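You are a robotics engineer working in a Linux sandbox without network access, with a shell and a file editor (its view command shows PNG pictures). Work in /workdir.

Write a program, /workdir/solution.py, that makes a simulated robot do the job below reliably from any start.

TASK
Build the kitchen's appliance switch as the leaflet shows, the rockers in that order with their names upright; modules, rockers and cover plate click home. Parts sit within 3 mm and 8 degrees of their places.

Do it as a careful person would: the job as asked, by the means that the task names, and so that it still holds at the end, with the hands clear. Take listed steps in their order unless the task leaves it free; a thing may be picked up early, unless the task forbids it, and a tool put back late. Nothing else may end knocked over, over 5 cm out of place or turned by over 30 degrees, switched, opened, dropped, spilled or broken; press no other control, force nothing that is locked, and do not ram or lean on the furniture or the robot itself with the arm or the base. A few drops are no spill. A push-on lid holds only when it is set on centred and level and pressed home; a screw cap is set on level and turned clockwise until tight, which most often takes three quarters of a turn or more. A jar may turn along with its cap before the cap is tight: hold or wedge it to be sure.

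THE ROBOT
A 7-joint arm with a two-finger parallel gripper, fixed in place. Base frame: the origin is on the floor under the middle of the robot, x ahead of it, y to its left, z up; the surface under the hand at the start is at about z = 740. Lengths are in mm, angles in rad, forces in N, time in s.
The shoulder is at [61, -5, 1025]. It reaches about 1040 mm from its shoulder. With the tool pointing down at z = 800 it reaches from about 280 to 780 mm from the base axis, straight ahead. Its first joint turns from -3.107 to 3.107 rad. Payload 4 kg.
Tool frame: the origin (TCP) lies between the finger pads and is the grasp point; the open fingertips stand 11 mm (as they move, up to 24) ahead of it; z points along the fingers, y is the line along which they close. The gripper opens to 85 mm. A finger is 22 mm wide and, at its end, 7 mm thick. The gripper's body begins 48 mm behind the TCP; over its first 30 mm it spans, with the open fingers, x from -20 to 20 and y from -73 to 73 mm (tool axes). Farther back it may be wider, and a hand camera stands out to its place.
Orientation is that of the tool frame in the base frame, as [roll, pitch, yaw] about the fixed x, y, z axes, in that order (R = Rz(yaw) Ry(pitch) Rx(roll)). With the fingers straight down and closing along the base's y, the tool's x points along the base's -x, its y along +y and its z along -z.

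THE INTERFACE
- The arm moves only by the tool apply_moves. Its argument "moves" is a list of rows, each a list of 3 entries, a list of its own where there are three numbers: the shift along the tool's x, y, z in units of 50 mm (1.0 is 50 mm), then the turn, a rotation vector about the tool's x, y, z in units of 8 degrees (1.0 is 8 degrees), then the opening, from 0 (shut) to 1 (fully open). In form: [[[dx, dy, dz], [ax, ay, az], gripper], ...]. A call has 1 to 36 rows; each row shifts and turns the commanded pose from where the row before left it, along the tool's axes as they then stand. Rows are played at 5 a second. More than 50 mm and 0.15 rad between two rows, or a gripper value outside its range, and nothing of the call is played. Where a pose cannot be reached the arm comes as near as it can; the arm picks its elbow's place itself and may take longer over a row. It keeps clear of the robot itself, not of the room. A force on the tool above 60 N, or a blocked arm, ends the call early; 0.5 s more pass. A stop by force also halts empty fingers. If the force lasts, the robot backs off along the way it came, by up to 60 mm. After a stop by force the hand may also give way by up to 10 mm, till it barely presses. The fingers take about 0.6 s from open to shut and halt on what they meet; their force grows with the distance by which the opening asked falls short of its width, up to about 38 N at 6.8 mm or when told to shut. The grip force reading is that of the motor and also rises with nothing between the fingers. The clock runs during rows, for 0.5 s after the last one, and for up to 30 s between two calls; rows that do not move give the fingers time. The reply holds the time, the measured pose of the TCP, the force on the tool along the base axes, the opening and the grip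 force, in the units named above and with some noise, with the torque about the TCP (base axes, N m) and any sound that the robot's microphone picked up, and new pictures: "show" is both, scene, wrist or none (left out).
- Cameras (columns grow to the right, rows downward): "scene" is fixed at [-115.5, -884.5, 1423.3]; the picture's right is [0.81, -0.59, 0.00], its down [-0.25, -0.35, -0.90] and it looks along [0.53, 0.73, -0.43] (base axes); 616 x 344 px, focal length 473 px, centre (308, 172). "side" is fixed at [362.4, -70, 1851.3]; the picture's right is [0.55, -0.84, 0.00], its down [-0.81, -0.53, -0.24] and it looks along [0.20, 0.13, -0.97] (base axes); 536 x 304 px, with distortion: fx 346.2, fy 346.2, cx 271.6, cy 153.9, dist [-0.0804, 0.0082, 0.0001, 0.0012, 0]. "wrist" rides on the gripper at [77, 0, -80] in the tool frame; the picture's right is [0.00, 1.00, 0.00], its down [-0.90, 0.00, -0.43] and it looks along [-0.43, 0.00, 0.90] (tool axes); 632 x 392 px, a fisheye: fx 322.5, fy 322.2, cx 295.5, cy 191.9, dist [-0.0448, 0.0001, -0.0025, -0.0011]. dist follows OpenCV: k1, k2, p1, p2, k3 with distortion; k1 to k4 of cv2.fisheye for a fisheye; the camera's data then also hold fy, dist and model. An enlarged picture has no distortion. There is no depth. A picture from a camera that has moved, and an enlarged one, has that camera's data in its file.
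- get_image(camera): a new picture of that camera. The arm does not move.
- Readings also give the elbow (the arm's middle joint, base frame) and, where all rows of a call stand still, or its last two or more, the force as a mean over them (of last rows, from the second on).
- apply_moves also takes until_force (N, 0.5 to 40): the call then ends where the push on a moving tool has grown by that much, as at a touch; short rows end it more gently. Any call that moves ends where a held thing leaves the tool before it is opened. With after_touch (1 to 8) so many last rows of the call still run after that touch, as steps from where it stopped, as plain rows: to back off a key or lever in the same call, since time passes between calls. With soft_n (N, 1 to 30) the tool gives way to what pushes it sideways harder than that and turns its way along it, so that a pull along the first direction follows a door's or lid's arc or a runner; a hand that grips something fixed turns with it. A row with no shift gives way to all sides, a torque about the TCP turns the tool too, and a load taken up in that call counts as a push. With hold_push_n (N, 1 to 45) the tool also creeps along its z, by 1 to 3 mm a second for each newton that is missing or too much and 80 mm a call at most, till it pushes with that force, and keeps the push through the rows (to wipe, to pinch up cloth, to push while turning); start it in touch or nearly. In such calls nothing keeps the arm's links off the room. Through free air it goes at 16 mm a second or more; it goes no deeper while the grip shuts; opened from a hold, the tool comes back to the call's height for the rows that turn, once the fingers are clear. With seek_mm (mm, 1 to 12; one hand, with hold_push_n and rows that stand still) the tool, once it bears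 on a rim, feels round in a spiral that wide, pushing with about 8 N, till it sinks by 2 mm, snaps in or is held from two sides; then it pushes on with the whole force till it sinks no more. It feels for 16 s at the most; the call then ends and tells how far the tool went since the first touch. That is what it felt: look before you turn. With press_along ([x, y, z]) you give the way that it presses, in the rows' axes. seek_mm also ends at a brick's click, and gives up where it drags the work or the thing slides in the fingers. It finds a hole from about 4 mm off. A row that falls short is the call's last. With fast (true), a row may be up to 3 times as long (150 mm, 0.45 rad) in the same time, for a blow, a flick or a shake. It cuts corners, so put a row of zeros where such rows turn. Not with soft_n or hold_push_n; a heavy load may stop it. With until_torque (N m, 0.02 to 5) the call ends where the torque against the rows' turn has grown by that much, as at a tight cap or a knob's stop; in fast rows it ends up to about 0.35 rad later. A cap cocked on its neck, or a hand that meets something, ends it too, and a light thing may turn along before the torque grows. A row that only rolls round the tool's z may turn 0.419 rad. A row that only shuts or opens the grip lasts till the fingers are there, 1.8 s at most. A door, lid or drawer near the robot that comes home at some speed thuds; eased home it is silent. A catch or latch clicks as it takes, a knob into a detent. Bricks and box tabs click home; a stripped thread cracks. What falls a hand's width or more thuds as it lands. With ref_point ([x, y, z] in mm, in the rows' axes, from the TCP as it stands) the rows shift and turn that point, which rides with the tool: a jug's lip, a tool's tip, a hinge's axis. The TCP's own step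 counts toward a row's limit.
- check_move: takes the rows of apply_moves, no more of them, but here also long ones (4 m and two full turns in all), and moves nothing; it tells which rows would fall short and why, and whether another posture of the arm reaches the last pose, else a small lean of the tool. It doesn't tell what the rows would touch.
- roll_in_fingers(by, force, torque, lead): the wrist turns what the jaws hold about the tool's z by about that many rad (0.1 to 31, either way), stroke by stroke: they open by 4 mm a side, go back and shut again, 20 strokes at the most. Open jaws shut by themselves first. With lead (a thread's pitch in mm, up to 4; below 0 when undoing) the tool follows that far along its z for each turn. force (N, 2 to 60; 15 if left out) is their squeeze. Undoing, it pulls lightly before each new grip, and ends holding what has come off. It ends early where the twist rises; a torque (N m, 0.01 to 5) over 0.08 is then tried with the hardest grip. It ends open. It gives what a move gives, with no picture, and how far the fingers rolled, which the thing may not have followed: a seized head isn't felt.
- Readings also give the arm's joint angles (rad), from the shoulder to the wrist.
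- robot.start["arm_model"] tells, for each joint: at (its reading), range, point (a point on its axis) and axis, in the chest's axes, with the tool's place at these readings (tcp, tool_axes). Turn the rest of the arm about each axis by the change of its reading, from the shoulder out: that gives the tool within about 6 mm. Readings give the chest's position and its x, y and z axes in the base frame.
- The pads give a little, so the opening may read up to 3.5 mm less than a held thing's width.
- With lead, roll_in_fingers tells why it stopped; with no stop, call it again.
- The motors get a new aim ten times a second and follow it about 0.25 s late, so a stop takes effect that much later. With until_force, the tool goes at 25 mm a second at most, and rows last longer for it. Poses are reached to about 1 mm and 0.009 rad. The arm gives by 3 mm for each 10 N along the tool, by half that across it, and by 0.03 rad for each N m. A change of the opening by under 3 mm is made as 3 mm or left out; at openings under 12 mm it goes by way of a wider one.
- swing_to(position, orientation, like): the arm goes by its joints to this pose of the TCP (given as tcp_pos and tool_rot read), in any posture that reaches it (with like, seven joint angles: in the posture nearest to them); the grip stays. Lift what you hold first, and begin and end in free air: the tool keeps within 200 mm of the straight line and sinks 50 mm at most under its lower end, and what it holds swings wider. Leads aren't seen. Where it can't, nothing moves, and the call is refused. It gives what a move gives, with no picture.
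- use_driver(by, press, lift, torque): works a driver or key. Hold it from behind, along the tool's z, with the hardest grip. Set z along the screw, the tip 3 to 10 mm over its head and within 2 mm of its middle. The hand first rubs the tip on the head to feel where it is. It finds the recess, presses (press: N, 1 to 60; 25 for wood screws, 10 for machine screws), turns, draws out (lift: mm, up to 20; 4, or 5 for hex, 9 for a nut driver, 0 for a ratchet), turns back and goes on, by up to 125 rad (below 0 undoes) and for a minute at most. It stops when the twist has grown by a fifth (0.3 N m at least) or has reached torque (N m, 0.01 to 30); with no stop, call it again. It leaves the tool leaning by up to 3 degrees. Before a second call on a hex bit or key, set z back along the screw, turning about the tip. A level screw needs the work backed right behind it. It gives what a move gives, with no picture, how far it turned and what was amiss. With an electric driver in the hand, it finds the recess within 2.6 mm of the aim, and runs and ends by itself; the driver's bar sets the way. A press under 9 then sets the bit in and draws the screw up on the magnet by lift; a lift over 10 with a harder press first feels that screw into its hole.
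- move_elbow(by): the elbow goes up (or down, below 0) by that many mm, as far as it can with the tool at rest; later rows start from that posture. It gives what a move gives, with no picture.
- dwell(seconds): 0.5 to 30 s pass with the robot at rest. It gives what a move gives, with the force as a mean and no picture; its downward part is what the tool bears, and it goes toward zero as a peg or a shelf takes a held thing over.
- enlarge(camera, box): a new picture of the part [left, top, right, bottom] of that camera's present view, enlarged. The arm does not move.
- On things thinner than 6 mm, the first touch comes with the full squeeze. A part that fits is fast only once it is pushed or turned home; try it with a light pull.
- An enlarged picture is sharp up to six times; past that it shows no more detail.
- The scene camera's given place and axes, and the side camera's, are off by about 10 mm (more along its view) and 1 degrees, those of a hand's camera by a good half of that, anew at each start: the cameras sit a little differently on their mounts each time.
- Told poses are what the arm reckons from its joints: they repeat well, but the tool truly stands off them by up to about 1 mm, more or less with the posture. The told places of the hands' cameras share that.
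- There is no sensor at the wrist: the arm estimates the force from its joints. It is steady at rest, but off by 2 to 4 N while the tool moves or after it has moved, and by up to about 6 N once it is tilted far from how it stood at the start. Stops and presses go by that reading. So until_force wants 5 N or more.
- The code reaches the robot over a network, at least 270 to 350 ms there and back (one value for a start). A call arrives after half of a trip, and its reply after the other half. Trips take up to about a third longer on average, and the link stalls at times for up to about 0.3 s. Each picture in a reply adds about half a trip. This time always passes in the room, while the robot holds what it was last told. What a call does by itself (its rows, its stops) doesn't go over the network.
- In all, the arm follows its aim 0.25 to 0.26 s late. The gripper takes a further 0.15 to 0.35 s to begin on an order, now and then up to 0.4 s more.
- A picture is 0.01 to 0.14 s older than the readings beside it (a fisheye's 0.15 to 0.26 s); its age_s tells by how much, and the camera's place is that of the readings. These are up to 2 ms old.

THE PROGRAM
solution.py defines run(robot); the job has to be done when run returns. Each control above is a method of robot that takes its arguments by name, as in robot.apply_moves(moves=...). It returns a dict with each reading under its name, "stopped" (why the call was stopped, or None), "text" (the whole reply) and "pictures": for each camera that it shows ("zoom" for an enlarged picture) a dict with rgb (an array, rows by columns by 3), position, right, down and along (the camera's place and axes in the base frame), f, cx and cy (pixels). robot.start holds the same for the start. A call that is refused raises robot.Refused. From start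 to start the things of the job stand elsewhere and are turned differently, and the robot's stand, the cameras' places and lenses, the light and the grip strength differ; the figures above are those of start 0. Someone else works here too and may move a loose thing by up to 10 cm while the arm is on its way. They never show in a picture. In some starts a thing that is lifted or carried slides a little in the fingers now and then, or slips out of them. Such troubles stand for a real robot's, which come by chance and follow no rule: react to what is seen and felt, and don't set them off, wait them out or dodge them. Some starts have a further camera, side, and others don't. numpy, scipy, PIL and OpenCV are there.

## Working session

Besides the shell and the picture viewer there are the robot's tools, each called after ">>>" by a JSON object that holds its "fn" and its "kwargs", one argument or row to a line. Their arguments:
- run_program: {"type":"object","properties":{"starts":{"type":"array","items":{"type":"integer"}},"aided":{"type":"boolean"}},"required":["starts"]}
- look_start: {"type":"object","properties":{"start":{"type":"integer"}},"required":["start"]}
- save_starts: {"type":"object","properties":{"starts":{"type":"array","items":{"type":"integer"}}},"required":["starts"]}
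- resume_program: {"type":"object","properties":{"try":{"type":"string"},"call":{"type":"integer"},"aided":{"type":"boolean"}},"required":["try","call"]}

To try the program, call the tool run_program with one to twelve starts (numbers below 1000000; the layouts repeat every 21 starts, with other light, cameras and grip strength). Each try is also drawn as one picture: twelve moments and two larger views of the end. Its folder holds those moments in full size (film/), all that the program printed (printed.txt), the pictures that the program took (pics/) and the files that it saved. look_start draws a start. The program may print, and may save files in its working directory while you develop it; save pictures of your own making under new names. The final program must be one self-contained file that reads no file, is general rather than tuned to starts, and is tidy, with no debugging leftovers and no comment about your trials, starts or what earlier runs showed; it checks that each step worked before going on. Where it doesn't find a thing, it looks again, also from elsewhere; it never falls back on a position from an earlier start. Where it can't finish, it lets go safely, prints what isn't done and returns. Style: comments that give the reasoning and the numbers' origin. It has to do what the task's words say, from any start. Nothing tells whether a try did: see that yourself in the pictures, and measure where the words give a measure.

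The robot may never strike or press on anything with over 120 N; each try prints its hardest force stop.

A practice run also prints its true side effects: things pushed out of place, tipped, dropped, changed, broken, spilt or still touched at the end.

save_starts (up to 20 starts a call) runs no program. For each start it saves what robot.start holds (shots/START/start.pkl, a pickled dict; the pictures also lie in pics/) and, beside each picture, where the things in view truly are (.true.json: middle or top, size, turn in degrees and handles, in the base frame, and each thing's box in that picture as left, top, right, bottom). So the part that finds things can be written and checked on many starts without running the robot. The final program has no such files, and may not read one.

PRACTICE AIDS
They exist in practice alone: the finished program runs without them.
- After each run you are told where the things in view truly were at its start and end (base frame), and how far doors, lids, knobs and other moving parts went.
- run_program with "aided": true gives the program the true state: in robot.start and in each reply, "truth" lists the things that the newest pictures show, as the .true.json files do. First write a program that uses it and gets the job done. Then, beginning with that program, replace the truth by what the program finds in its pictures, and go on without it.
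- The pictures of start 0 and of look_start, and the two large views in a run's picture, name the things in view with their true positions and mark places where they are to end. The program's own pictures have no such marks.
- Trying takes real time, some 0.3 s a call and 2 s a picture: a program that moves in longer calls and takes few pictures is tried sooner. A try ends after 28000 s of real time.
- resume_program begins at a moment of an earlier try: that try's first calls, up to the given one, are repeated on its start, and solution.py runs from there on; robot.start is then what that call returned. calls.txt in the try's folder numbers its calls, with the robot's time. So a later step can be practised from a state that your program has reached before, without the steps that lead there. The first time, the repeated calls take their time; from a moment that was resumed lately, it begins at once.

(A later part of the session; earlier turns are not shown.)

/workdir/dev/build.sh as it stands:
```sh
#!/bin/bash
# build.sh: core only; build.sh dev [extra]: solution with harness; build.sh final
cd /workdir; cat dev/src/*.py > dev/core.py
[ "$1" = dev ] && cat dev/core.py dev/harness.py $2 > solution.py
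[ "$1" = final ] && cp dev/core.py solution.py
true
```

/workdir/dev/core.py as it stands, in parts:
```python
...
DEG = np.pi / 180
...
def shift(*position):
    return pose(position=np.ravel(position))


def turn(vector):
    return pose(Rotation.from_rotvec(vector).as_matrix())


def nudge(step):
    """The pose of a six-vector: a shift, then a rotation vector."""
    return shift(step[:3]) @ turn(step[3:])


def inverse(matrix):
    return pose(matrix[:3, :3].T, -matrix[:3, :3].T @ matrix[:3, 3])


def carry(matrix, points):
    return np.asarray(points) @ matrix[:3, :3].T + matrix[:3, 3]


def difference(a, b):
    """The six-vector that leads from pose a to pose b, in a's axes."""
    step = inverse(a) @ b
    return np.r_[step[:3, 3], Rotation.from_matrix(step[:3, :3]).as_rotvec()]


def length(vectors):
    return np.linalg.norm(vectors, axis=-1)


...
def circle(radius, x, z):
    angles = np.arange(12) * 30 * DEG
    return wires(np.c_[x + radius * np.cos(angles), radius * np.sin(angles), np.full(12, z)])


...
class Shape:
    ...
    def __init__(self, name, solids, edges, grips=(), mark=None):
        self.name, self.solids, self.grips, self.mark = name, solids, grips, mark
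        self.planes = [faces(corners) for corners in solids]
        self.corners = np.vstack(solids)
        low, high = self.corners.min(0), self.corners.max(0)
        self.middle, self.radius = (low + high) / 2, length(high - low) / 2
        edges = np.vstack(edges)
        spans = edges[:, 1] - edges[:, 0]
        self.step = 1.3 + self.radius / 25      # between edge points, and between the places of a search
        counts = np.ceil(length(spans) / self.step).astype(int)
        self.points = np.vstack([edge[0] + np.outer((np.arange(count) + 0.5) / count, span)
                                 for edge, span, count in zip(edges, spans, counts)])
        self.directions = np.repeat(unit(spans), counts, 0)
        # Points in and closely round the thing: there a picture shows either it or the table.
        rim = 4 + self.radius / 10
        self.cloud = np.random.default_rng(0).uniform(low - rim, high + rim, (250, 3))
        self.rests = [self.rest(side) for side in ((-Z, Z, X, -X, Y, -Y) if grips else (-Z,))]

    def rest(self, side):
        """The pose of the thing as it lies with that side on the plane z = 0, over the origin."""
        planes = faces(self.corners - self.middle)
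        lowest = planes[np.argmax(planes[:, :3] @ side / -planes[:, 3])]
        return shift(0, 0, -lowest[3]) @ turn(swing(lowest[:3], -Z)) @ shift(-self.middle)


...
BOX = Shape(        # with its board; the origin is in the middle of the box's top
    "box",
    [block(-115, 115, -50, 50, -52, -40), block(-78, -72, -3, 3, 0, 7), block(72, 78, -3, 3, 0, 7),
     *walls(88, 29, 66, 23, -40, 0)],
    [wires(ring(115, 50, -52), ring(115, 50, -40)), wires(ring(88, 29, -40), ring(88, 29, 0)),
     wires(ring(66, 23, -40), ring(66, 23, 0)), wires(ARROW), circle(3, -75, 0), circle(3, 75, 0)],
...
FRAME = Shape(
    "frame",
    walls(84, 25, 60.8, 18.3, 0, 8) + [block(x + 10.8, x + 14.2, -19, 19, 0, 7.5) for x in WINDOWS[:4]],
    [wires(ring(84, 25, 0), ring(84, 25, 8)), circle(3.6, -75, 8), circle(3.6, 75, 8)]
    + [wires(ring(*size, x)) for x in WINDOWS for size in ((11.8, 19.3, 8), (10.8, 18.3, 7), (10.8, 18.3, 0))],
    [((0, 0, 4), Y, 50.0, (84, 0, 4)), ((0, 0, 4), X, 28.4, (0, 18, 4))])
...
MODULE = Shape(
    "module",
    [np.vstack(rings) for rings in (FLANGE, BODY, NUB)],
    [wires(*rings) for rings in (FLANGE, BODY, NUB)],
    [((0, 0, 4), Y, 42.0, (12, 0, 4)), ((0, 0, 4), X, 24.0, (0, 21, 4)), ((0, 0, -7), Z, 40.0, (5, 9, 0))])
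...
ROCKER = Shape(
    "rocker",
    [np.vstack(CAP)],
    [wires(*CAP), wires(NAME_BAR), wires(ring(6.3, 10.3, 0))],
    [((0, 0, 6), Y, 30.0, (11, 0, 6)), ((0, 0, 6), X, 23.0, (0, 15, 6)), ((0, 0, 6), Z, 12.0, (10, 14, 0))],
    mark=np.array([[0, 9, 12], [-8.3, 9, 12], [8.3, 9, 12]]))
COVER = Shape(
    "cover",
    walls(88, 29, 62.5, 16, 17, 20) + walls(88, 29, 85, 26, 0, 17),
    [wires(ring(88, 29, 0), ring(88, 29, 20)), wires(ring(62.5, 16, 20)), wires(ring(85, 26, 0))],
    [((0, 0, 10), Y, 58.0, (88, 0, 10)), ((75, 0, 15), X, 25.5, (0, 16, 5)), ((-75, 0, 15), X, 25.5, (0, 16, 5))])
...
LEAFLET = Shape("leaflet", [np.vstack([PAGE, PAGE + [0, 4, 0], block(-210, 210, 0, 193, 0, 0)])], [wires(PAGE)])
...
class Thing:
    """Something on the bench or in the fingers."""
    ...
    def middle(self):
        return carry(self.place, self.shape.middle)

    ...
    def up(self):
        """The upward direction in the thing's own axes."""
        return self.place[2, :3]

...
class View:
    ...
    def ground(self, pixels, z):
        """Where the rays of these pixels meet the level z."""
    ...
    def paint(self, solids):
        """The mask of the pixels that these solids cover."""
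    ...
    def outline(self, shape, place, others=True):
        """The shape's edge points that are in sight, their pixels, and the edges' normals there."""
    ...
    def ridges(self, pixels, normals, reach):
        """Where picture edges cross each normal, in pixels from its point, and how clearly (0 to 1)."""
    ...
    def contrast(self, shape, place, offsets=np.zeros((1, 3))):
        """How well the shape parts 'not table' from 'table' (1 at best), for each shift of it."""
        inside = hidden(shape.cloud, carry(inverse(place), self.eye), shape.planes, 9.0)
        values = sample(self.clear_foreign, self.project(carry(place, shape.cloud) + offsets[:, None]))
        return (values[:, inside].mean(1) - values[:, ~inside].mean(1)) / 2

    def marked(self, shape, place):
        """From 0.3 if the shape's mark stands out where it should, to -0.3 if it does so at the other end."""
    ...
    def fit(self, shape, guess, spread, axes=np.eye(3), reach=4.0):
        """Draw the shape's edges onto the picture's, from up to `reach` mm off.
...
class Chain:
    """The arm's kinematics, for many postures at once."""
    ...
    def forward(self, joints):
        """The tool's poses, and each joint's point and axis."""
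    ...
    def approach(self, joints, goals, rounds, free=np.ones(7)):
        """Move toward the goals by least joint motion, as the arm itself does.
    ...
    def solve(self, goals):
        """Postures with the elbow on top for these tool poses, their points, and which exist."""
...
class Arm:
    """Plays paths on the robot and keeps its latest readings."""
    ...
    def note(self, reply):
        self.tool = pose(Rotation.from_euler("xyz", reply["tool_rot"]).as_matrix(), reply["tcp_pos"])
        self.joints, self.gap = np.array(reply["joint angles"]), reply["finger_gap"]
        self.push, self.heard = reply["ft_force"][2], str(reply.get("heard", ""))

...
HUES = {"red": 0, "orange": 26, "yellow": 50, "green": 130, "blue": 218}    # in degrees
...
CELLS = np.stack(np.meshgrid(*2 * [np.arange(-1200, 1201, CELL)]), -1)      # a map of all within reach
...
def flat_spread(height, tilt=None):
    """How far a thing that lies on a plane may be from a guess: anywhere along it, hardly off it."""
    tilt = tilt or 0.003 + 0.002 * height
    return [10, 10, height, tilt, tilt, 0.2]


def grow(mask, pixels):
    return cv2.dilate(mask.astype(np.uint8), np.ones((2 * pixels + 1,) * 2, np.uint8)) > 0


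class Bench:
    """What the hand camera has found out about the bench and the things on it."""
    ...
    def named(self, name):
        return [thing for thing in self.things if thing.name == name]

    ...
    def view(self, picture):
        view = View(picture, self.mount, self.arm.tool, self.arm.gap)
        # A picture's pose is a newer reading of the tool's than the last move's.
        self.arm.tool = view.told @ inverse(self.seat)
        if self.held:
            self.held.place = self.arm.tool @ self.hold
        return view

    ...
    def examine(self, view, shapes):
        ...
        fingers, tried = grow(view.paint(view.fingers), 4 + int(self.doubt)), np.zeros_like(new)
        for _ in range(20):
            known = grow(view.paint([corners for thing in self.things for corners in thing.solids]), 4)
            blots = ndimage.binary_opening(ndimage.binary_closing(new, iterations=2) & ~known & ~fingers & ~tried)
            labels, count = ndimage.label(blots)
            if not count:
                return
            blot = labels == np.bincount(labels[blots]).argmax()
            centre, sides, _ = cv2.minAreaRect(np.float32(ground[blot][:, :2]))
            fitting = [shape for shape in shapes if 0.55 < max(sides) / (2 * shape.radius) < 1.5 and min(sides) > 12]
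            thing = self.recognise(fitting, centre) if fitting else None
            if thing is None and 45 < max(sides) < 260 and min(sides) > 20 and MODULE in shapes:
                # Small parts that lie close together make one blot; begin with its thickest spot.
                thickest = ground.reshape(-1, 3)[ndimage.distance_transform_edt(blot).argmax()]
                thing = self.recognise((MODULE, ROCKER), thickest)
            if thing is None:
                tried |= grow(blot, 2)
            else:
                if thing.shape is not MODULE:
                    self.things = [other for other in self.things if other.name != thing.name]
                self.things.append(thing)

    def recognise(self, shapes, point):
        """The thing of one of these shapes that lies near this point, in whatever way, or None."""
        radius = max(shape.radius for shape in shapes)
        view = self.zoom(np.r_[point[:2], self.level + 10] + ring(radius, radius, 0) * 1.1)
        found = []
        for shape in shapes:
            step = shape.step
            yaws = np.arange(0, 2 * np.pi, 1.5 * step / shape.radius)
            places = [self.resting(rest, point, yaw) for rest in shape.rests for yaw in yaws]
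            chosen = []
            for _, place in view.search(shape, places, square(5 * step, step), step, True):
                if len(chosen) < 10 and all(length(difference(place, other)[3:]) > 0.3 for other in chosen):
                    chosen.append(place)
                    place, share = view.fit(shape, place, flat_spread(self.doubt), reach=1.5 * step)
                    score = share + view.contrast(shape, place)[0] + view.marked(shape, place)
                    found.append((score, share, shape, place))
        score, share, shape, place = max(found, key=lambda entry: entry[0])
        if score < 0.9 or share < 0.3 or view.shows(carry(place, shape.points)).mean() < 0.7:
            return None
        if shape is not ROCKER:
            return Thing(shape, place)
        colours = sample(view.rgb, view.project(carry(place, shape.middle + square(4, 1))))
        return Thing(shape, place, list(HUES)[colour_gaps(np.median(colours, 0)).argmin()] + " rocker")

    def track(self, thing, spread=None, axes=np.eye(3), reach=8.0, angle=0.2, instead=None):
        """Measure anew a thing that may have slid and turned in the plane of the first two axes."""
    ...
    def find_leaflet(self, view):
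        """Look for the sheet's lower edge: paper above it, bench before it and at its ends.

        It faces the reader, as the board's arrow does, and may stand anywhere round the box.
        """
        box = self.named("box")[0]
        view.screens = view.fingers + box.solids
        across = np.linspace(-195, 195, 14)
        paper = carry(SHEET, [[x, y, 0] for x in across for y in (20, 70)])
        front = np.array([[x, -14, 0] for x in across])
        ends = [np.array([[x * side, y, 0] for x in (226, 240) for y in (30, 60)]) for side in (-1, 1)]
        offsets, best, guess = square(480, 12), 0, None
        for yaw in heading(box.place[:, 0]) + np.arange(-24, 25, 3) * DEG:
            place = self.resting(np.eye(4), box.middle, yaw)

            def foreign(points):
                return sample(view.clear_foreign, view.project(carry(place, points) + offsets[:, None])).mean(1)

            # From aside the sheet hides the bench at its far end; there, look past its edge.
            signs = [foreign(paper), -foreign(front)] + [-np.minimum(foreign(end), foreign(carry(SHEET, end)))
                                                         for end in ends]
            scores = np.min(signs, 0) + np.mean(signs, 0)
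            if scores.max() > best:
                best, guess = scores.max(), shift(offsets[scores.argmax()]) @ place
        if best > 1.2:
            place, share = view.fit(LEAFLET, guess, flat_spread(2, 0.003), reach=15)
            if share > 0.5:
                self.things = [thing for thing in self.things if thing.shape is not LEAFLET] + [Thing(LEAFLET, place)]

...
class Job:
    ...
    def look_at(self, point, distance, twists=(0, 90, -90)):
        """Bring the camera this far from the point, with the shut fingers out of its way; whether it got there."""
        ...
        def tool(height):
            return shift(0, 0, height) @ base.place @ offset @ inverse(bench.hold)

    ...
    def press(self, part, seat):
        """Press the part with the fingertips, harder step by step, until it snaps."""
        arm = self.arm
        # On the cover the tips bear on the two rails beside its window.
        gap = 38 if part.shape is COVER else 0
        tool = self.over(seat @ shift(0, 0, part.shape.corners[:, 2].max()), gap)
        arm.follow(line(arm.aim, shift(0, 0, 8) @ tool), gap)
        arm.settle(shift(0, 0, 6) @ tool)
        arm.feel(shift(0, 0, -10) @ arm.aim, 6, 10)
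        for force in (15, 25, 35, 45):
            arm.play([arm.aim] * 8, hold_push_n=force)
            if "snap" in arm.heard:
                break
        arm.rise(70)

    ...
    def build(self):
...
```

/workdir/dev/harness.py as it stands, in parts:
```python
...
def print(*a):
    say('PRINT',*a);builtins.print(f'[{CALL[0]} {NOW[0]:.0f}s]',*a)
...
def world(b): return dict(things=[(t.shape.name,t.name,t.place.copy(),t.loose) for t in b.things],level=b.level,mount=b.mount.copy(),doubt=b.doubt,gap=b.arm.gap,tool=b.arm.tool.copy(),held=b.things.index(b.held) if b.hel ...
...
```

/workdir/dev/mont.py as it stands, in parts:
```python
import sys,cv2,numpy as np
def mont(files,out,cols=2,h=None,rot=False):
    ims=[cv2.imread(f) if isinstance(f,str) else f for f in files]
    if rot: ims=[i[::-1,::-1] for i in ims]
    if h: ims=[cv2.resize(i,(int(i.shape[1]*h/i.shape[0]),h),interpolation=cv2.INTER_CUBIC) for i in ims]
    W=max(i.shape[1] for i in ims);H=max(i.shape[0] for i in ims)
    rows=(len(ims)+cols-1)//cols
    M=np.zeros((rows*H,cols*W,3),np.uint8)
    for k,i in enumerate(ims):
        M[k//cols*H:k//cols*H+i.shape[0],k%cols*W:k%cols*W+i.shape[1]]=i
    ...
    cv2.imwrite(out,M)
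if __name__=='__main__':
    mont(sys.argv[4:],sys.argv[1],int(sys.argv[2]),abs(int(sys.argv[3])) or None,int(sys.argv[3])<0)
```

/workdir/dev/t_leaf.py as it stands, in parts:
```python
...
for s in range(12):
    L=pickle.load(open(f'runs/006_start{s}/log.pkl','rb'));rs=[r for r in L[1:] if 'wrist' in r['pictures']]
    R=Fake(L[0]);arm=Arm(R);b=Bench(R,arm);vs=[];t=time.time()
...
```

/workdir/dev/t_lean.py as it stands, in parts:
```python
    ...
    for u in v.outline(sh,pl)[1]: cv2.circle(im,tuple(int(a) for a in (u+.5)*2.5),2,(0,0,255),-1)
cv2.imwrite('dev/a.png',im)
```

```bash
cd /workdir; cut -c1-260 runs/007_start0/dev.txt; grep -v apply_moves runs/007_start1/dev.txt | cut -c1-260
```

```text
[  1    5.6]     apply_moves 24  tcp [683.8, -0.1, 1125.0] F [1.1, -1.2, -2.2] gap 0.0 29.7   q [0.06, 0.44, 0.12, 1.14, -0.07, 1.13, 0.04]
[  3    5.6] recognise ['box'] [648.0, 82.0] -> box [647.3, 82.1, 787.2, -0.4, -0.3, -89.5] 0.89 0.88
[  3    5.6] scan 0 -> 1 1.18
[  3    5.6] leaflet [[842.8, 91.6, 734.2, -0.1, -0.0, -88.6]] 0.98 0.85
[  4   12.1]     apply_moves 13  tcp [646.3, 108.7, 934.4] F [0.0, -1.2, -0.8] gap 0.0 29.3   q [0.08, 0.79, -0.23, 1.06, 0.17, 1.32, 1.29]
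[  5   12.1] track box True moved [4.54, 0.84, 0.81] [0.1, 0.0, -0.1] 0.93 0.22
[  6   16.2]     apply_moves 12  tcp [597.9, 75.3, 990.3] F [1.6, -0.7, -0.7] gap 0.0 29.7   q [0.2, 0.33, 0.09, 1.75, -0.05, 0.63, 0.05]
[  7   16.2] track box True moved [-0.45, 0.81, 0.05] [-0.2, 0.2, -0.0] 0.89 0.23
[  8   20.5]     apply_moves 14  tcp [648.2, 55.3, 934.2] F [0.2, 0.5, -1.1] gap 0.0 29.2   q [0.33, 0.78, 0.51, 1.11, -0.36, 1.33, -1.43]
[  9   20.5] track box True moved [-1.47, 4.2, 1.01] [0.4, 0.5, -0.0] 0.95 0.2
[  9   20.5] calibrate [1.8, 0.1, -4.4, 5.2, -0.2, 4.3] level 739.65 [649.8, 80.7, 791.7, 0.0, 0.0, -89.7] [[0.1, 0.1, -0.1, -3.6, 1.0, -1.1], [-0.3, 0.0, 0.1, -5.3, -0.8, 0.2], [0.1, -0.1, 0.0, -2.4, -0.9, 0.8]]
[ 10   22.8]     apply_moves 4  tcp [649.4, 80.5, 833.5] F [1.6, -0.8, -2.0] gap 44.5 0.0   q 
[ 11   26.2]     apply_moves 18 {'until_force': 6} tcp [650.2, 80.3, 813.5] F [0.4, 0.5, 0.9] gap 44.5 0.1  stopped in row 13: the force on the tool changed by as much as was asked; the commanded pose now lies on the row's line, as far along as the tool got q 
[ 12   27.4]     apply_moves 2  tcp [649.8, 80.1, 853.8] F [2.8, 0.4, -1.1] gap 44.5 0.0   q 
[ 12   27.4] calibrate [1.8, 0.1, -4.3, 5.2, -0.2, 4.3] level 739.58 [649.8, 80.7, 791.6, 0.0, 0.0, -89.7] [[0.2, 0.1, -0.1, -3.6, 1.0, -1.1], [-0.3, 0.0, 0.1, -5.3, -0.8, 0.2], [0.0, -0.1, 0.0, -2.4, -0.9, 0.8]]
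[ 13   31.2]     apply_moves 14  tcp [749.9, 47.9, 1029.4] F [0.9, -0.1, -0.8] gap 0.0 26.3   q [0.12, 0.64, 0.11, 1.11, -0.09, 0.96, 0.05]
[ 14   31.2] scan 2 -> 2 0.28
[ 14   31.2] leaflet [[846.0, 89.1, 738.8, 0.0, 0.0, -88.9]] 0.99 0.84
[ 15   31.2] order ['red', 'orange', 'blue', 'green', 'yellow'] 0.09
[ 15   31.2] > survey []
[ 16   35.1]     apply_moves 4  tcp [682.4, 0.3, 1124.4] F [1.8, -1.0, 0.5] gap 0.0 26.2   q 
[ 18   35.1] recognise ['frame', 'cover'] [631.0, -171.0] -> cover [624.2, -168.2, 740.0, -0.1, -0.2, -177.7] 0.9 4.13
[ 19   35.1] recognise ['module', 'rocker'] [748.0, 224.0] -> module [746.8, 231.1, 750.8, 2.3, -86.6, -83.9] 0.79 2.2
[ 20   35.1] recognise ['module', 'rocker'] [653.0, 317.0] -> module [646.5, 318.8, 750.9, 1.8, -86.8, -34.8] 0.79 2.39
[ 21   35.1] recognise ['module', 'rocker'] [795.0, 104.0] -> yellow rocker [794.9, 104.4, 739.9, -0.1, -0.0, -155.9] 0.78 2.41
[ 22   35.1] recognise ['module', 'rocker'] [544.0, 239.0] -> None None 0.46 2.43
[ 23   35.1] recognise ['module', 'rocker'] [552.0, 251.0, 750.0] -> red rocker [551.3, 250.5, 739.3, 0.1, 0.0, -172.6] 0.48 2.33
[ 24   35.1] recognise ['module', 'rocker'] [600.0, -103.0] -> red rocker [599.5, -103.3, 740.7, -0.0, 0.0, 101.1] 0.94 2.52
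[ 25   35.1] recognise ['module', 'rocker'] [544.0, 239.0] -> None None 0.46 2.49
[ 26   35.1] recognise ['module', 'rocker'] [552.0, 251.0, 750.0] -> red rocker [551.3, 250.4, 739.3, 0.1, 0.0, -172.5] 0.49 2.53
[ 27   35.1] recognise ['module', 'rocker'] [600.0, -103.0] -> red rocker [599.5, -103.3, 740.7, -0.0, 0.0, 101.1] 0.95 2.39
[ 28   35.1] recognise ['module', 'rocker'] [544.0, 239.0] -> red rocker [551.7, 249.7, 751.2, 179.9, 0.1, -172.7] 0.44 2.38
[ 29   35.1] recognise ['module', 'rocker'] [600.0, -103.0] -> red rocker [599.5, -103.2, 740.7, -0.0, 0.0, 101.2] 0.94 2.43
[ 30   35.1] recognise ['module', 'rocker'] [544.0, 239.0] -> None None 0.47 2.59
[ 31   35.1] recognise ['module', 'rocker'] [552.0, 251.0, 750.0] -> red rocker [551.2, 250.5, 739.3, 0.1, 0.0, -172.8] 0.5 2.58
[ 32   35.1] recognise ['module', 'rocker'] [600.0, -103.0] -> red rocker [599.5, -103.3, 740.7, -0.0, 0.0, 101.2] 0.95 2.68
[ 33   35.1] recognise ['module', 'rocker'] [544.0, 239.0] -> None None 0.46 2.71
[ 34   35.1] recognise ['module', 'rocker'] [552.0, 251.0, 750.0] -> red rocker [551.3, 250.4, 739.4, 0.1, 0.1, -173.0] 0.5 2.45
[ 35   35.1] recognise ['module', 'rocker'] [600.0, -103.0] -> red rocker [599.5, -103.3, 740.7, -0.0, 0.0, 101.1] 0.95 2.44
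[ 36   35.1] recognise ['module', 'rocker'] [544.0, 239.0] -> red rocker [551.6, 249.4, 751.4, 179.9, 0.2, -172.9] 0.44 2.51
[ 37   35.1] recognise ['module', 'rocker'] [600.0, -103.0] -> red rocker [599.5, -103.3, 740.6, -0.0, 0.0, 101.1] 0.95 2.81
[ 38   35.1] recognise ['module', 'rocker'] [544.0, 239.0] -> None None 0.45 2.57
[ 39   35.1] recognise ['module', 'rocker'] [552.0, 251.0, 750.0] -> red rocker [551.2, 250.5, 739.2, 0.1, 0.0, -172.9] 0.51 2.47
[ 40   35.1] recognise ['module', 'rocker'] [600.0, -103.0] -> red rocker [599.5, -103.3, 740.7, -0.0, 0.0, 101.2] 0.94 2.54
[ 41   35.1] recognise ['module', 'rocker'] [544.0, 239.0] -> None None 0.46 2.47
[ 42   35.1] recognise ['module', 'rocker'] [552.0, 251.0, 750.0] -> red rocker [551.4, 250.4, 739.4, 0.1, 0.1, -173.0] 0.5 2.38
[ 43   35.1] recognise ['module', 'rocker'] [600.0, -103.0] -> red rocker [599.5, -103.3, 740.6, -0.0, 0.0, 101.2] 0.95 2.38
[ 43   35.1] scan 2 -> 7 66.59
[ 44  117.8]     apply_moves 12  tcp [499.4, 442.0, 1124.4] F [0.2, 0.4, -0.7] gap 0.0 26.6   q [0.71, 0.44, -0.14, 1.14, 0.08, 1.13, -0.05]
[ 46  117.8] recognise ['module', 'rocker'] [574.0, 419.0] -> module [574.8, 426.0, 751.1, 1.1, -86.5, -108.9] 0.76 2.18
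[ 47  117.8] recognise ['module', 'rocker'] [715.0, 573.0] -> module [709.2, 576.9, 751.9, 0.9, -86.7, -51.7] 0.78 2.46
[ 48  117.8] recognise ['module', 'rocker'] [544.0, 243.0] -> red rocker [554.3, 234.4, 739.8, 0.1, -0.0, 9.5] 0.47 2.5
[ 49  117.8] recognise ['module', 'rocker'] [881.0, 378.0] -> module [874.1, 384.7, 751.4, 1.8, -86.7, -48.3] 0.85 2.74
[ 49  117.8] scan 7 -> 10 10.16
[ 50  135.9]     apply_moves 23  tcp [498.3, -440.8, 1124.3] F [0.9, 0.5, 1.5] gap 0.0 26.7   q [-0.57, 0.44, 0.38, 1.16, -0.23, 1.14, 0.15]
[ 52  135.9] recognise ['module', 'rocker'] [681.0, -339.0] -> blue rocker [681.5, -339.4, 740.8, 0.0, -0.0, -12.6] 0.79 2.11
[ 53  135.9] recognise ['module', 'rocker'] [598.0, -103.0] -> red rocker [598.0, -103.1, 740.3, -0.0, -0.1, 101.1] 0.86 2.21
[ 53  135.9] scan 10 -> 11 4.63
[ 54  144.3]     apply_moves 7  tcp [569.5, -205.7, 1127.9] F [1.1, -1.6, -1.1] gap 0.0 26.7   q [-0.25, 0.42, 0.24, 1.09, -0.12, 1.43, 0.08]
[ 56  144.3] recognise ['frame', 'cover'] [485.0, 230.0] -> frame [478.9, 234.0, 747.2, 179.8, -0.0, 7.1] 0.89 4.32
[ 57  144.3] recognise ['module', 'rocker'] [554.0, 52.0] -> orange rocker [554.3, 52.2, 741.0, -0.1, 0.0, 160.4] 0.87 2.69
[ 58  144.3] recognise ['rocker'] [481.0, 12.0] -> green rocker [480.1, 13.7, 740.4, 0.1, -0.2, 112.8] 0.84 1.2
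[ 58  144.3] scan 11 -> 14 8.42
[ 58  144.3] PRINT robgy 14 739.6
[  3    5.7] recognise ['box'] [594.0, 278.0] -> box [593.7, 273.1, 794.1, -0.6, -0.4, 89.6] 0.84 0.83
[  4    5.7] recognise ['box'] [812.0, 1.0] -> None None 0.21 0.95
[  5    5.7] recognise ['box'] [692.0, 543.0] -> None None 0.31 0.92
[  5    5.7] scan 0 -> 1 2.95
[  5    5.7] leaflet [] None 0.72
[  6   12.8]     move_elbow 0 {'by': 200} tcp [684.0, -1.1, 1124.5] F [-1.5, -0.5, 2.2] gap 0.0 39.4   q 
[  8   15.9] scan 1 -> 1 0.23
[  8   15.9] leaflet [[398.6, 269.8, 745.7, -0.1, -0.1, 90.5]] 0.62 0.81
[ 10   19.9] track box True moved [-10.06, -5.97, 2.22] [0.6, 0.1, -0.1] 0.96 0.23
[ 12   23.4] track box True moved [-6.58, 1.82, -1.23] [0.4, -0.1, -0.0] 0.83 0.22
[ 14   28.2] track box True moved [5.67, -5.77, 2.27] [0.4, 0.6, -0.1] 0.93 0.22
[ 14   28.2] calibrate [-1.5, -10.4, 0.6, -5.4, 4.9, -4.0] level 739.98 [599.5, 270.8, 792.0, 0.0, 0.0, 89.8] [[0.1, 0.1, -0.1, -3.6, 0.2, -0.5], [-0.3, -0.0, 0.1, -1.8, -2.1, -0.2], [0.1, -0.1, 0.0, -2.2, -1.6, 0.7]]
[ 15   30.8]     move_elbow 0 {'by': 200} tcp [593.5, 246.0, 940.1] F [-0.9, -0.9, 0.6] gap 0.0 39.3   q 
[ 18   37.3] calibrate [-1.5, -10.3, 0.6, -5.4, 4.9, -4.0] level 740.05 [599.5, 270.8, 792.0, 0.0, 0.0, 89.8] [[0.1, 0.1, -0.1, -3.6, 0.2, -0.5], [-0.3, -0.0, 0.1, -1.8, -2.1, -0.2], [0.1, -0.1, 0.0, -2.2, -1.6, 0.7]]
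[ 20   41.8] scan 2 -> 2 0.28
[ 20   41.8] leaflet [[404.8, 253.2, 741.5, -0.0, -0.2, 90.5]] 0.97 0.81
[ 21   41.8] order ['red', 'orange', 'blue', 'green', 'yellow'] 0.08
[ 21   41.8] > survey []
[ 24   45.8] recognise ['frame', 'cover'] [700.0, 527.0] -> cover [697.2, 525.1, 740.5, -0.4, -0.1, 99.8] 0.85 4.14
[ 25   45.8] recognise ['frame', 'cover'] [815.0, 3.0] -> frame [816.3, -0.4, 748.0, -180.0, -0.1, 85.9] 0.94 4.07
[ 26   45.8] recognise ['module', 'rocker'] [467.0, 530.0] -> orange rocker [467.5, 529.0, 741.1, -0.0, 0.1, -34.2] 0.82 2.42
[ 27   45.8] recognise ['module', 'rocker'] [522.0, 421.0] -> red rocker [522.0, 420.2, 740.6, -0.0, -0.0, -10.0] 0.92 2.29
[ 28   45.8] recognise ['module', 'rocker'] [475.0, 601.0] -> yellow rocker [474.5, 600.3, 740.6, 0.1, -0.0, 85.7] 0.79 2.42
[ 29   45.8] recognise ['module', 'rocker'] [740.0, 288.0] -> blue rocker [740.3, 286.3, 741.4, 0.2, -0.1, -154.9] 0.86 2.51
[ 30   45.8] recognise ['rocker'] [286.0, 550.0] -> green rocker [284.6, 549.4, 741.1, -0.2, 0.2, -25.4] 0.83 1.11
[ 31   45.8] recognise ['module', 'rocker'] [557.0, -11.0] -> module [549.2, -7.3, 751.2, -0.4, -86.3, -29.5] 0.82 2.45
[ 31   45.8] scan 2 -> 10 21.65
[ 34   75.2] recognise ['module', 'rocker'] [488.0, 323.0] -> module [485.3, 313.9, 751.8, 0.8, -86.5, 80.4] 0.83 2.62
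[ 35   75.2] recognise ['rocker'] [542.0, -108.0] -> red rocker [541.2, -98.1, 751.4, -95.5, 89.8, 140.7] 0.37 1.24
[ 36   75.2] recognise ['module', 'rocker'] [525.0, 419.0] -> red rocker [523.8, 422.4, 740.2, 0.1, 0.1, -9.8] 0.8 2.77
[ 37   75.2] recognise ['rocker'] [542.0, -108.0] -> red rocker [541.2, -98.0, 751.5, -100.1, 89.9, 136.2] 0.36 1.36
[ 38   75.2] recognise ['module', 'rocker'] [525.0, 419.0] -> red rocker [523.9, 422.4, 740.2, 0.1, 0.1, -9.8] 0.8 2.83
[ 39   75.2] recognise ['rocker'] [542.0, -108.0] -> orange rocker [542.5, -100.4, 751.9, -180.0, 0.1, -38.5] 0.36 1.25
[ 40   75.2] recognise ['module', 'rocker'] [471.0, 528.0] -> orange rocker [468.5, 531.3, 740.0, 0.1, 0.1, -33.8] 0.85 2.67
[ 41   75.2] recognise ['rocker'] [542.0, -108.0] -> red rocker [556.2, -103.5, 751.8, -20.0, 89.9, 123.7] 0.41 1.25
[ 42   75.2] recognise ['module', 'rocker'] [525.0, 419.0] -> red rocker [523.8, 422.4, 740.1, 0.1, 0.1, -9.8] 0.8 3.04
[ 43   75.2] recognise ['rocker'] [542.0, -108.0] -> red rocker [542.5, -100.5, 751.9, -180.0, 0.0, -38.9] 0.35 1.3
[ 44   75.2] recognise ['module', 'rocker'] [525.0, 419.0] -> red rocker [523.8, 422.4, 740.2, 0.1, 0.1, -9.8] 0.81 2.82
[ 45   75.2] recognise ['rocker'] [542.0, -108.0] -> red rocker [541.2, -98.0, 751.5, -98.1, 89.8, 138.1] 0.38 1.23
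[ 46   75.2] recognise ['module', 'rocker'] [525.0, 419.0] -> red rocker [523.8, 422.4, 740.2, 0.1, 0.1, -9.8] 0.8 2.72
[ 47   75.2] recognise ['rocker'] [542.0, -108.0] -> orange rocker [542.5, -100.4, 751.9, -180.0, 0.0, -38.6] 0.35 1.27
[ 48   75.2] recognise ['module', 'rocker'] [471.0, 528.0] -> orange rocker [468.5, 531.3, 740.0, 0.1, 0.1, -33.7] 0.86 2.67
[ 49   75.2] recognise ['rocker'] [542.0, -108.0] -> red rocker [542.5, -100.4, 751.9, -180.0, 0.0, -38.5] 0.35 1.19
[ 50   75.2] recognise ['module', 'rocker'] [525.0, 419.0] -> red rocker [523.8, 422.4, 740.2, 0.1, 0.1, -9.8] 0.8 2.67
[ 51   75.2] recognise ['rocker'] [542.0, -108.0] -> red rocker [541.2, -98.1, 751.4, -91.5, 89.9, 144.8] 0.37 1.27
[ 52   75.2] recognise ['module', 'rocker'] [525.0, 419.0] -> red rocker [523.8, 422.4, 740.1, 0.1, 0.1, -9.8] 0.8 2.71
[ 53   75.2] recognise ['rocker'] [542.0, -108.0] -> red rocker [541.2, -98.1, 751.4, -94.0, 89.8, 142.2] 0.37 1.26
[ 53   75.2] scan 10 -> 11 40.57
[ 56  129.9] recognise ['module', 'rocker'] [555.0, -75.0] -> module [549.6, -83.3, 750.8, 0.0, -86.7, -123.5] 0.86 2.15
[ 56  129.9] scan 11 -> 12 2.36
[ 59  136.1] recognise ['module', 'rocker'] [461.0, 79.0] -> module [455.8, 73.9, 751.6, 1.2, -86.5, 38.9] 0.74 2.5
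[ 60  136.1] recognise ['module', 'rocker'] [483.0, 163.0] -> module [477.4, 156.2, 752.0, 0.8, -86.4, 35.8] 0.77 2.52
[ 61  136.1] recognise ['module', 'rocker'] [526.0, 418.0] -> red rocker [525.7, 422.3, 740.1, 0.1, -0.0, -10.0] 0.81 2.79
[ 61  136.1] scan 12 -> 14 8.05
[ 61  136.1] PRINT robgy 14 740.0
```

```bash
cd /workdir; python - <<'E'
s=open('dev/src/50_bench.py').read()
a=s.index("            centre, sides, _ = cv2.minAreaRect");b=s.index("    def recognise")
s=s[:a]+'''            centre, sides, _ = cv2.minAreaRect(np.float32(ground[blot][:, :2]))
            fitting = [shape for shape in shapes if 0.55 < max(sides) / (2 * shape.radius) < 1.5 and min(sides) > 12]
            thing = self.recognise(fitting, centre) if fitting else None
            if (thing is None and MODULE in shapes and 45 < max(sides) < 260 and min(sides) > 20
                    and not (grow(blot, 2) & fingers).any()):
                # Small parts that lie close together make one blot; begin with its thickest spot.
                thickest = ground.reshape(-1, 3)[ndimage.distance_transform_edt(blot).argmax()]
                thing = self.recognise((MODULE, ROCKER), thickest)
            if thing is None:
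                tried |= grow(blot, 2)
            else:
                tried |= grow(view.paint(thing.solids), 4)
                self.things = [other for other in self.things if other.name != thing.name
                               or (thing.shape is MODULE and length(other.middle - thing.middle) > 15)]
                self.things.append(thing)

'''+s[b:]
s=s.replace('''                    score = share + view.contrast(shape, place)[0] + view.marked(shape, place)
''','''                    # A part is seldom on its back, and the frame looks much the same that way.
                    score = (share + view.contrast(shape, place)[0] + view.marked(shape, place)
                             - 0.2 * (place[2, 2] < -0.9))
''')
s=s.replace("if score < 0.9 or share < 0.3 or","if score < 1.0 or share < 0.58 or")
s=s.replace('''            place, share = view.fit(LEAFLET, guess, flat_spread(2, 0.003), reach=15)
            if share > 0.5:''','''            place, share = view.fit(LEAFLET, guess, flat_spread(self.doubt, 0.003), reach=35)
            if share > 0.7:''')
open('dev/src/50_bench.py','w').write(s)
s=open('dev/src/20_shapes.py').read()
s=s.replace('''        self.rests = [self.rest(side) for side in ((-Z, Z, X, -X, Y, -Y) if grips else (-Z,))]
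''','''        # A loose part may lie on any side, upright first; the long ones do not stand on end.
        sides = [side for side in (-Z, Z, X, -X, Y, -Y) if abs(side @ (high - low)) < 60] if grips else [-Z]
        self.rests = [self.rest(side) for side in sides]
''')
open('dev/src/20_shapes.py','w').write(s)
E
dev/build.sh
cat > dev/replay.py <<'E'
"""Offline replay of logged recognise/track calls."""
import pickle,sys,json,glob;sys.path.insert(0,'dev')
from core import *
from mont import mont
SH={s.name:s for s in (BOX,FRAME,MODULE,ROCKER,COVER,LEAFLET)}
def pic(run,n):
    f=glob.glob(f'{run}/pics/{n:03d}_*.json')[0];p=json.load(open(f));p['rgb']=cv2.imread(f[:-5]+'.png')[:,:,::-1];return p
class R:
    def __init__(s,run,D,n): s.start=dict(D['start'],pictures=dict(wrist=pic_start(run)));s.run,s.n=run,n
    def enlarge(s,**k): return dict(pictures=dict(zoom=pic(s.run,s.n)))
    def get_image(s,**k): return dict(pictures=dict(wrist=pic(s.run,s.n)))
def pic_start(run):
    p=json.load(open(f'{run}/pics/000_wrist.json'));p['rgb']=cv2.imread(f'{run}/pics/000_wrist.png')[:,:,::-1];return p
def bench(run,D,n,w):
    r=R(run,D,n);a=Arm(r);b=Bench(r,a);a.gap=w['gap'];a.tool=w['tool'];b.level,b.mount,b.doubt=w['level'],w['mount'],w['doubt']
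    for sh,name,place,loose in w['things']:
        t=Thing(SH[sh],place,name);t.loose=loose;b.things.append(t)
    if w['held'] is not None: b.held,b.hold=b.things[w['held']],w['hold']
    z=b.zoom
    def zoom(*x,**k): b.last=z(*x,**k);return b.last
    b.zoom=zoom
    return b
def draw(v,shape,place,txt=''):
    im=(255*(v.rgb[:,:,::-1]/255.)**.65).astype(np.uint8).copy()
    if place is not None:
        pts,px,nm=v.outline(shape,place);o,c=v.ridges(px,nm,4);g=(c*np.exp(-.5*(o/1.2)**2)).max(1)
        for u,k in zip(px,g): cv2.circle(im,tuple(int(a*16) for a in u),26,(0,255,0) if k>.4 else (0,0,255),-1,cv2.LINE_AA,4)
    cv2.putText(im,txt,(5,22),0,.7,(0,255,255),2);return im
def redo(run,D,e):
    b=bench(run,D,e[1],e[2])
    if e[0]=='recognise':
        t=b.recognise([SH[s] for s in e[3]],e[4]);return b,t
    t=b.things[e[2]['index'][0]];k=dict(e[5])
    if not np.allclose(t.place,e[2]['guess']): k['instead']=t;t=Thing(t.shape,e[2]['guess'],t.name)
    return b,(t if b.track(t,*e[4],**k) else None)
if __name__=='__main__':
    run='runs/'+sys.argv[1];D=pickle.load(open(run+'/log.pkl','rb'));want=[int(a) for a in sys.argv[2:]];ims=[]
    for e in D['log']:
        if e[0] in('recognise','track') and e[1] in want:
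            b,t=redo(run,D,e);ims.append(draw(b.last,t and t.shape,t and t.place,f'{e[1]} {t and t.name}'))
            print(e[1],e[0],t and (t.name,t.place[:3,3].round(1),t.up.round(2)))
    mont(ims,'dev/a.png',3 if len(ims)<7 else 4,632 if len(ims)<4 else 460)
E
python dev/replay.py 007_start0 5 18 19 21 23 56 58 24
cat > dev/dry.py <<'E'
"""Kinematic dry run of the job on a known world."""
import pickle,sys,time;sys.path.insert(0,'dev')
import core
from core import *
from replay import SH
class Fake:
    def __init__(s,start):
        s.start=start;s.ch=Chain(start);s.q=np.array(start['joint angles']);s.T=s.ch.forward(s.q[None])[0][0];s.gap=85;s.t=0;s.width=None;s.elbows=0;s.worst=0
        start['tcp_pos']=s.T[:3,3].tolist();start['tool_rot']=Rotation.from_matrix(s.T[:3,:3]).as_euler('xyz').tolist()
    def reply(s,**k):
        T=s.ch.forward(s.q[None])[0][0]
        return dict({'tcp_pos':T[:3,3],'tool_rot':Rotation.from_matrix(T[:3,:3]).as_euler('xyz'),'joint angles':s.q,'finger_gap':s.gap,'ft_force':[0,0,0],'stopped':None},**k)
    def apply_moves(s,moves,**k):
        assert 0<len(moves)<=36
        for d,a,g in moves:
            assert length(np.array(d))<=1 and length(np.array(a))*8*DEG<=.15,(d,a)
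            for i in range(2):
                s.q=s.ch.approach(s.q[None],(s.T@nudge(np.r_[np.array(d)*50,np.array(a)*8*DEG]*(i+1)/2))[None],4)[0][0]
            s.T=s.T@nudge(np.r_[np.array(d)*50,np.array(a)*8*DEG]);s.gap=max(g*85,s.width or 0)
        s.t+=.2*len(moves)+.85
        return s.reply(heard='snap' if 'hold_push_n' in k else '')
    def move_elbow(s,by):
        s.elbows+=1;s.t+=2.5;s.q=s.ch.solve(s.T[None])[0][0];return s.reply()
def dry(start,things,verbose=False):
    r=Fake(start);j=Job(r);b=j.bench;b.things=things;b.doubt=1;j.box=b.named('box')[0];ev=[]
    c=carry(inverse(j.box.place),np.insert(CELLS,2,740,-1));b.bare=(np.abs(c[...,0])<600)&(c[...,1]<390)&(c[...,1]>-330)
    b.scan=lambda *a:None;b.track=lambda *a,**k:True
    j.find_box_and_leaflet=j.calibrate=lambda:j.look_at(j.box.middle,400);j.read_leaflet=lambda:list(HUES);j.survey=lambda *a:None
    take,let_go=j.take,j.let_go
    def t2(part,g):
        lean=np.degrees(np.arccos(np.clip(-(part.place@g.tool)[2,2],-1,1)));sk=np.degrees(length(difference(g.tool,g.approach)[3:]))
        if lean>2 or abs(g.tool[1,1])<.9: ev.append(f"{part.name[:3]}@{length(part.middle[:2]-j.chain.hub[:2]):.0f}:{lean:.0f}"+(f"s{sk:.0f}" if sk>1 else '')+('xyz'[np.abs(g.tool[:3,1]).argmax()] if abs(g.tool[1,1])<.9 else ''))
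        r.width=g.width;take(part,g)
    def l2(h): r.width=None;let_go(h)
    j.take,j.let_go=t2,l2
    core.print=lambda *a:ev.append('!'+' '.join(a))
    t=time.time()
    try: j.build();res='ok'
    except Trouble as e: res='FAIL '+str(e)
    ev=[e for i,e in enumerate(ev) if i==0 or e!=ev[i-1]]
    return f'{res} sim {r.t:.0f} cpu {time.time()-t:.0f} elbow {r.elbows} '+' '.join(ev)
def load(run):
    from replay import pic_start
    D=pickle.load(open(run+'/log.pkl','rb'));st=dict(D['start'],pictures=dict(wrist=pic_start(run)))
    th=[]
    for sh,name,place,loose in D['world']['things']:
        if sh=='frame' and place[2,2]<0: place=place@shift(0,0,8)@turn(np.pi*X)
        th.append(Thing(SH[sh],place,name))
    return st,th
if __name__=='__main__':
    for a in sys.argv[1:]: print(a,dry(*load('runs/'+a)),flush=True)
E
python dev/dry.py 007_start0 007_start1
```

```text
007_start0 FAIL the module could not be mounted sim 284 cpu 8 elbow 9 mod@723:45s28 mod@671:45 mod@519:35 mod@868:35z mod@449:45 !Trying again: there is no free way there. !Trying again: no module can be reached.
007_start1 ok sim 554 cpu 9 elbow 14 fra@756:20x mod@534:45s14 mod@453:35s28 mod@495:35s28 mod@620:45 mod@494:45 yel@730:20 blu@738:20 cov@826:20xTraceback (most recent call last):
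  File "/workdir/dev/replay.py", line 40, in <module>
    b,t=redo(run,D,e);ims.append(draw(b.last,t and t.shape,t and t.place,f'{e[1]} {t and t.name}'))
        ~~~~^^^^^^^^^
  File "/workdir/dev/replay.py", line 35, in redo
    return b,(t if b.track(t,*e[4],**k) else None)
                   ~~~~~~~^^^^^^^^^^^^^
  File "/workdir/dev/core.py", line 895, in track
    view = self.zoom(corners + unit(corners - middle) * (reach + 2), instead or thing)
  File "/workdir/dev/replay.py", line 20, in zoom
    def zoom(*x,**k): b.last=z(*x,**k);return b.last
                             ~^^^^^^^^
  File "/workdir/dev/core.py", line 809, in zoom
    reply = self.robot.enlarge(camera="wrist", box=np.r_[centre - half, centre + half].astype(int).tolist())
  File "/workdir/dev/replay.py", line 10, in enlarge
    def enlarge(s,**k): return dict(pictures=dict(zoom=pic(s.run,s.n)))
                                                       ~~~^^^^^^^^^^^
  File "/workdir/dev/replay.py", line 7, in pic
    f=glob.glob(f'{run}/pics/{n:03d}_*.json')[0];p=json.load(open(f));p['rgb']=cv2.imread(f[:-5]+'.png')[:,:,::-1];return p
      ~~~~~~~~~~~~~~~~~~~~~~~~~~~~~~~~~~~~~~~^^^
IndexError: list index out of range
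```

View /workdir/dev/a.png

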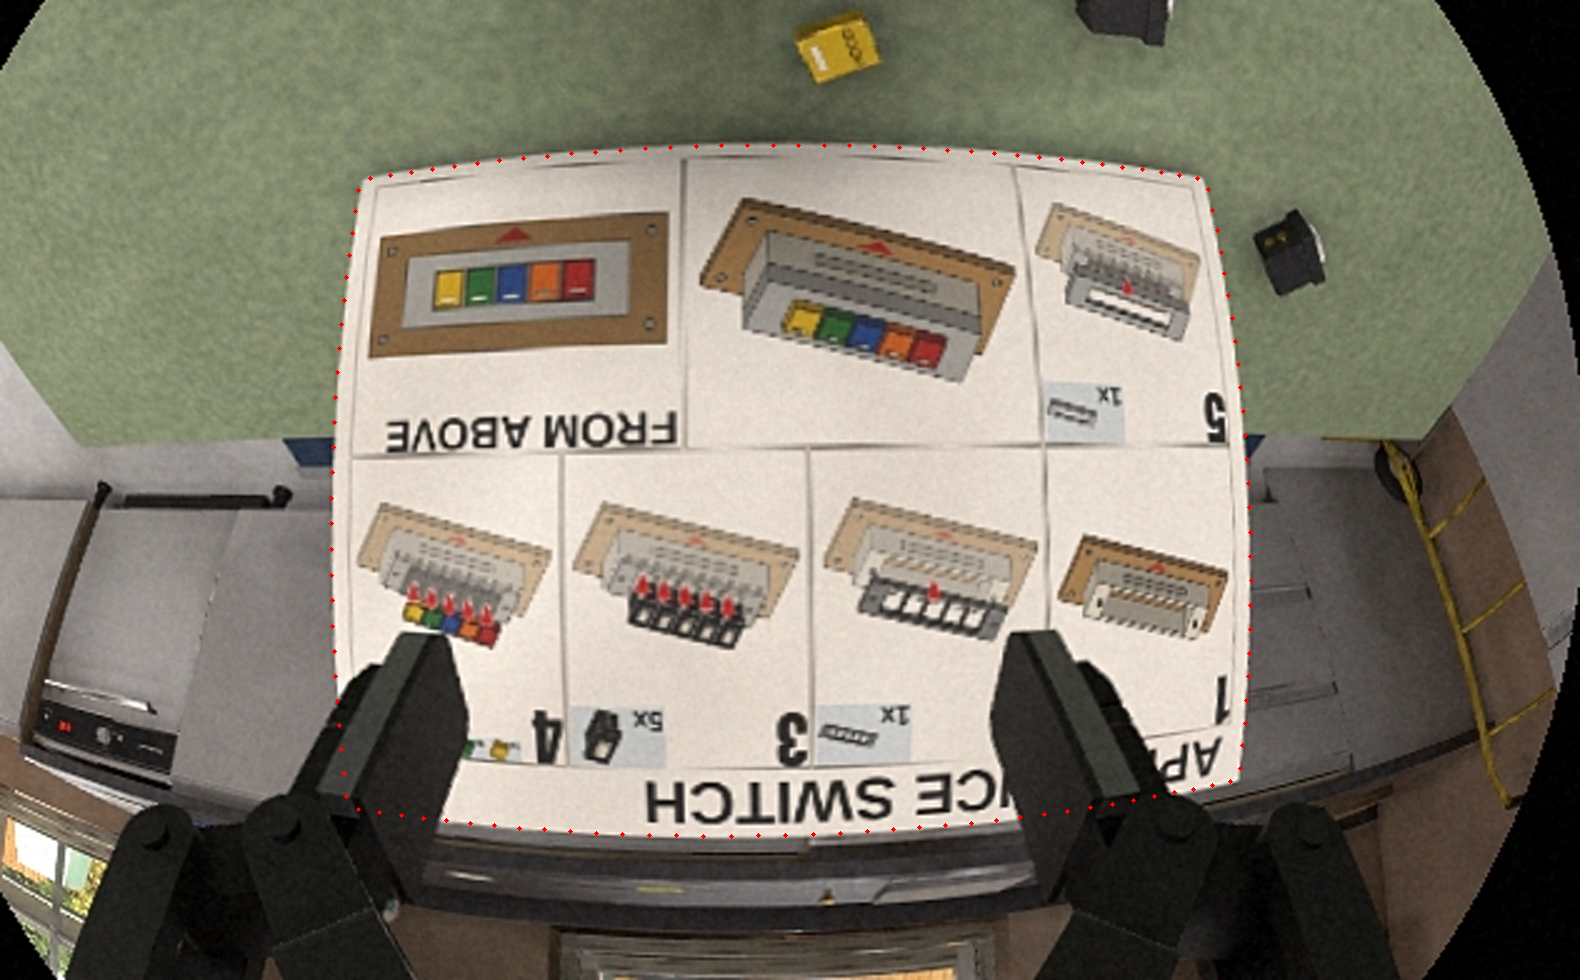

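```bash
cd /workdir; ls runs/007_start0/pics | grep png | tr '\n' ' '; head -6 runs/007_start0/calls.txt; wc -l dev/src/*
```

```text
000_scene.png 000_side.png 000_wrist.png 003_wrist.png 004_zoom.png 007_zoom.png 009_zoom.png 012_zoom.png 018_wrist.png 020_zoom.png 022_wrist.png 023_zoom.png 024_zoom.png 026_zoom.png 027_zoom.png 029_zoom.png 030_zoom.png 032_zoom.png 033_zoom.png 035_zoom.png 036_zoom.png 038_zoom.png 039_zoom.png 041_zoom.png 042_zoom.png 044_zoom.png 045_zoom.png 047_zoom.png 048_zoom.png 050_zoom.png 051_zoom.png 053_zoom.png 054_zoom.png 056_zoom.png 057_zoom.png 059_zoom.png 060_zoom.png 063_wrist.png 065_zoom.png 066_zoom.png 067_zoom.png 069_zoom.png 072_wrist.png 073_zoom.png 074_zoom.png 077_wrist.png 078_zoom.png 079_zoom.png 080_zoom.png 1 5.6 s apply_moves
2 6.0 s get_image
3 6.6 s enlarge
4 12.1 s apply_moves
5 12.5 s enlarge
6 16.2 s apply_moves
   96 dev/src/10_base.py
  170 dev/src/20_shapes.py
  183 dev/src/30_view.py
  246 dev/src/40_arm.py
  283 dev/src/50_bench.py
   74 dev/src/60_grasp.py
  375 dev/src/70_job.py
 1427 total
```

```bash
cd /workdir; python - <<'E'
s=open('dev/replay.py').read()
s=s.replace('''def pic(run,n):
    f=glob.glob(f'{run}/pics/{n:03d}_*.json')[0];''','''import functools
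@functools.cache
def files(run):
    calls=[e[1] for e in pickle.load(open(run+'/log.pkl','rb'))['log'] if e[0]=='call' and e[2] in('enlarge','get_image')]
    fs=sorted((f for f in glob.glob(f'{run}/pics/*.json') if '/000_' not in f),key=lambda f:int(f.split('/')[-1].split('_')[0]))
    return dict(zip(calls[::-1],fs[::-1]))
def pic(run,n):
    f=files(run)[n];''')
open('dev/replay.py','w').write(s)
E
python dev/replay.py 007_start0 5 18 19 21 23 56 58 24
```

```text
5 track ('box', array([648.2,  77.6, 788.1]), array([ 0.  , -0.01,  1.  ]))
18 recognise ('cover', array([ 624.2, -168.2,  740. ]), array([ 0., -0.,  1.]))
19 recognise ('module', array([746.8, 231.1, 750.8]), array([1.  , 0.  , 0.06]))
21 recognise ('yellow rocker', array([794.9, 104.4, 739.9]), array([ 0., -0.,  1.]))
23 recognise None
24 recognise ('red rocker', array([ 599.5, -103.3,  740.7]), array([-0., -0.,  1.]))
56 recognise ('frame', array([478.7, 234.3, 739.2]), array([-0., -0.,  1.]))
58 recognise ('green rocker', array([480.1,  13.7, 740.4]), array([0., 0., 1.]))
```

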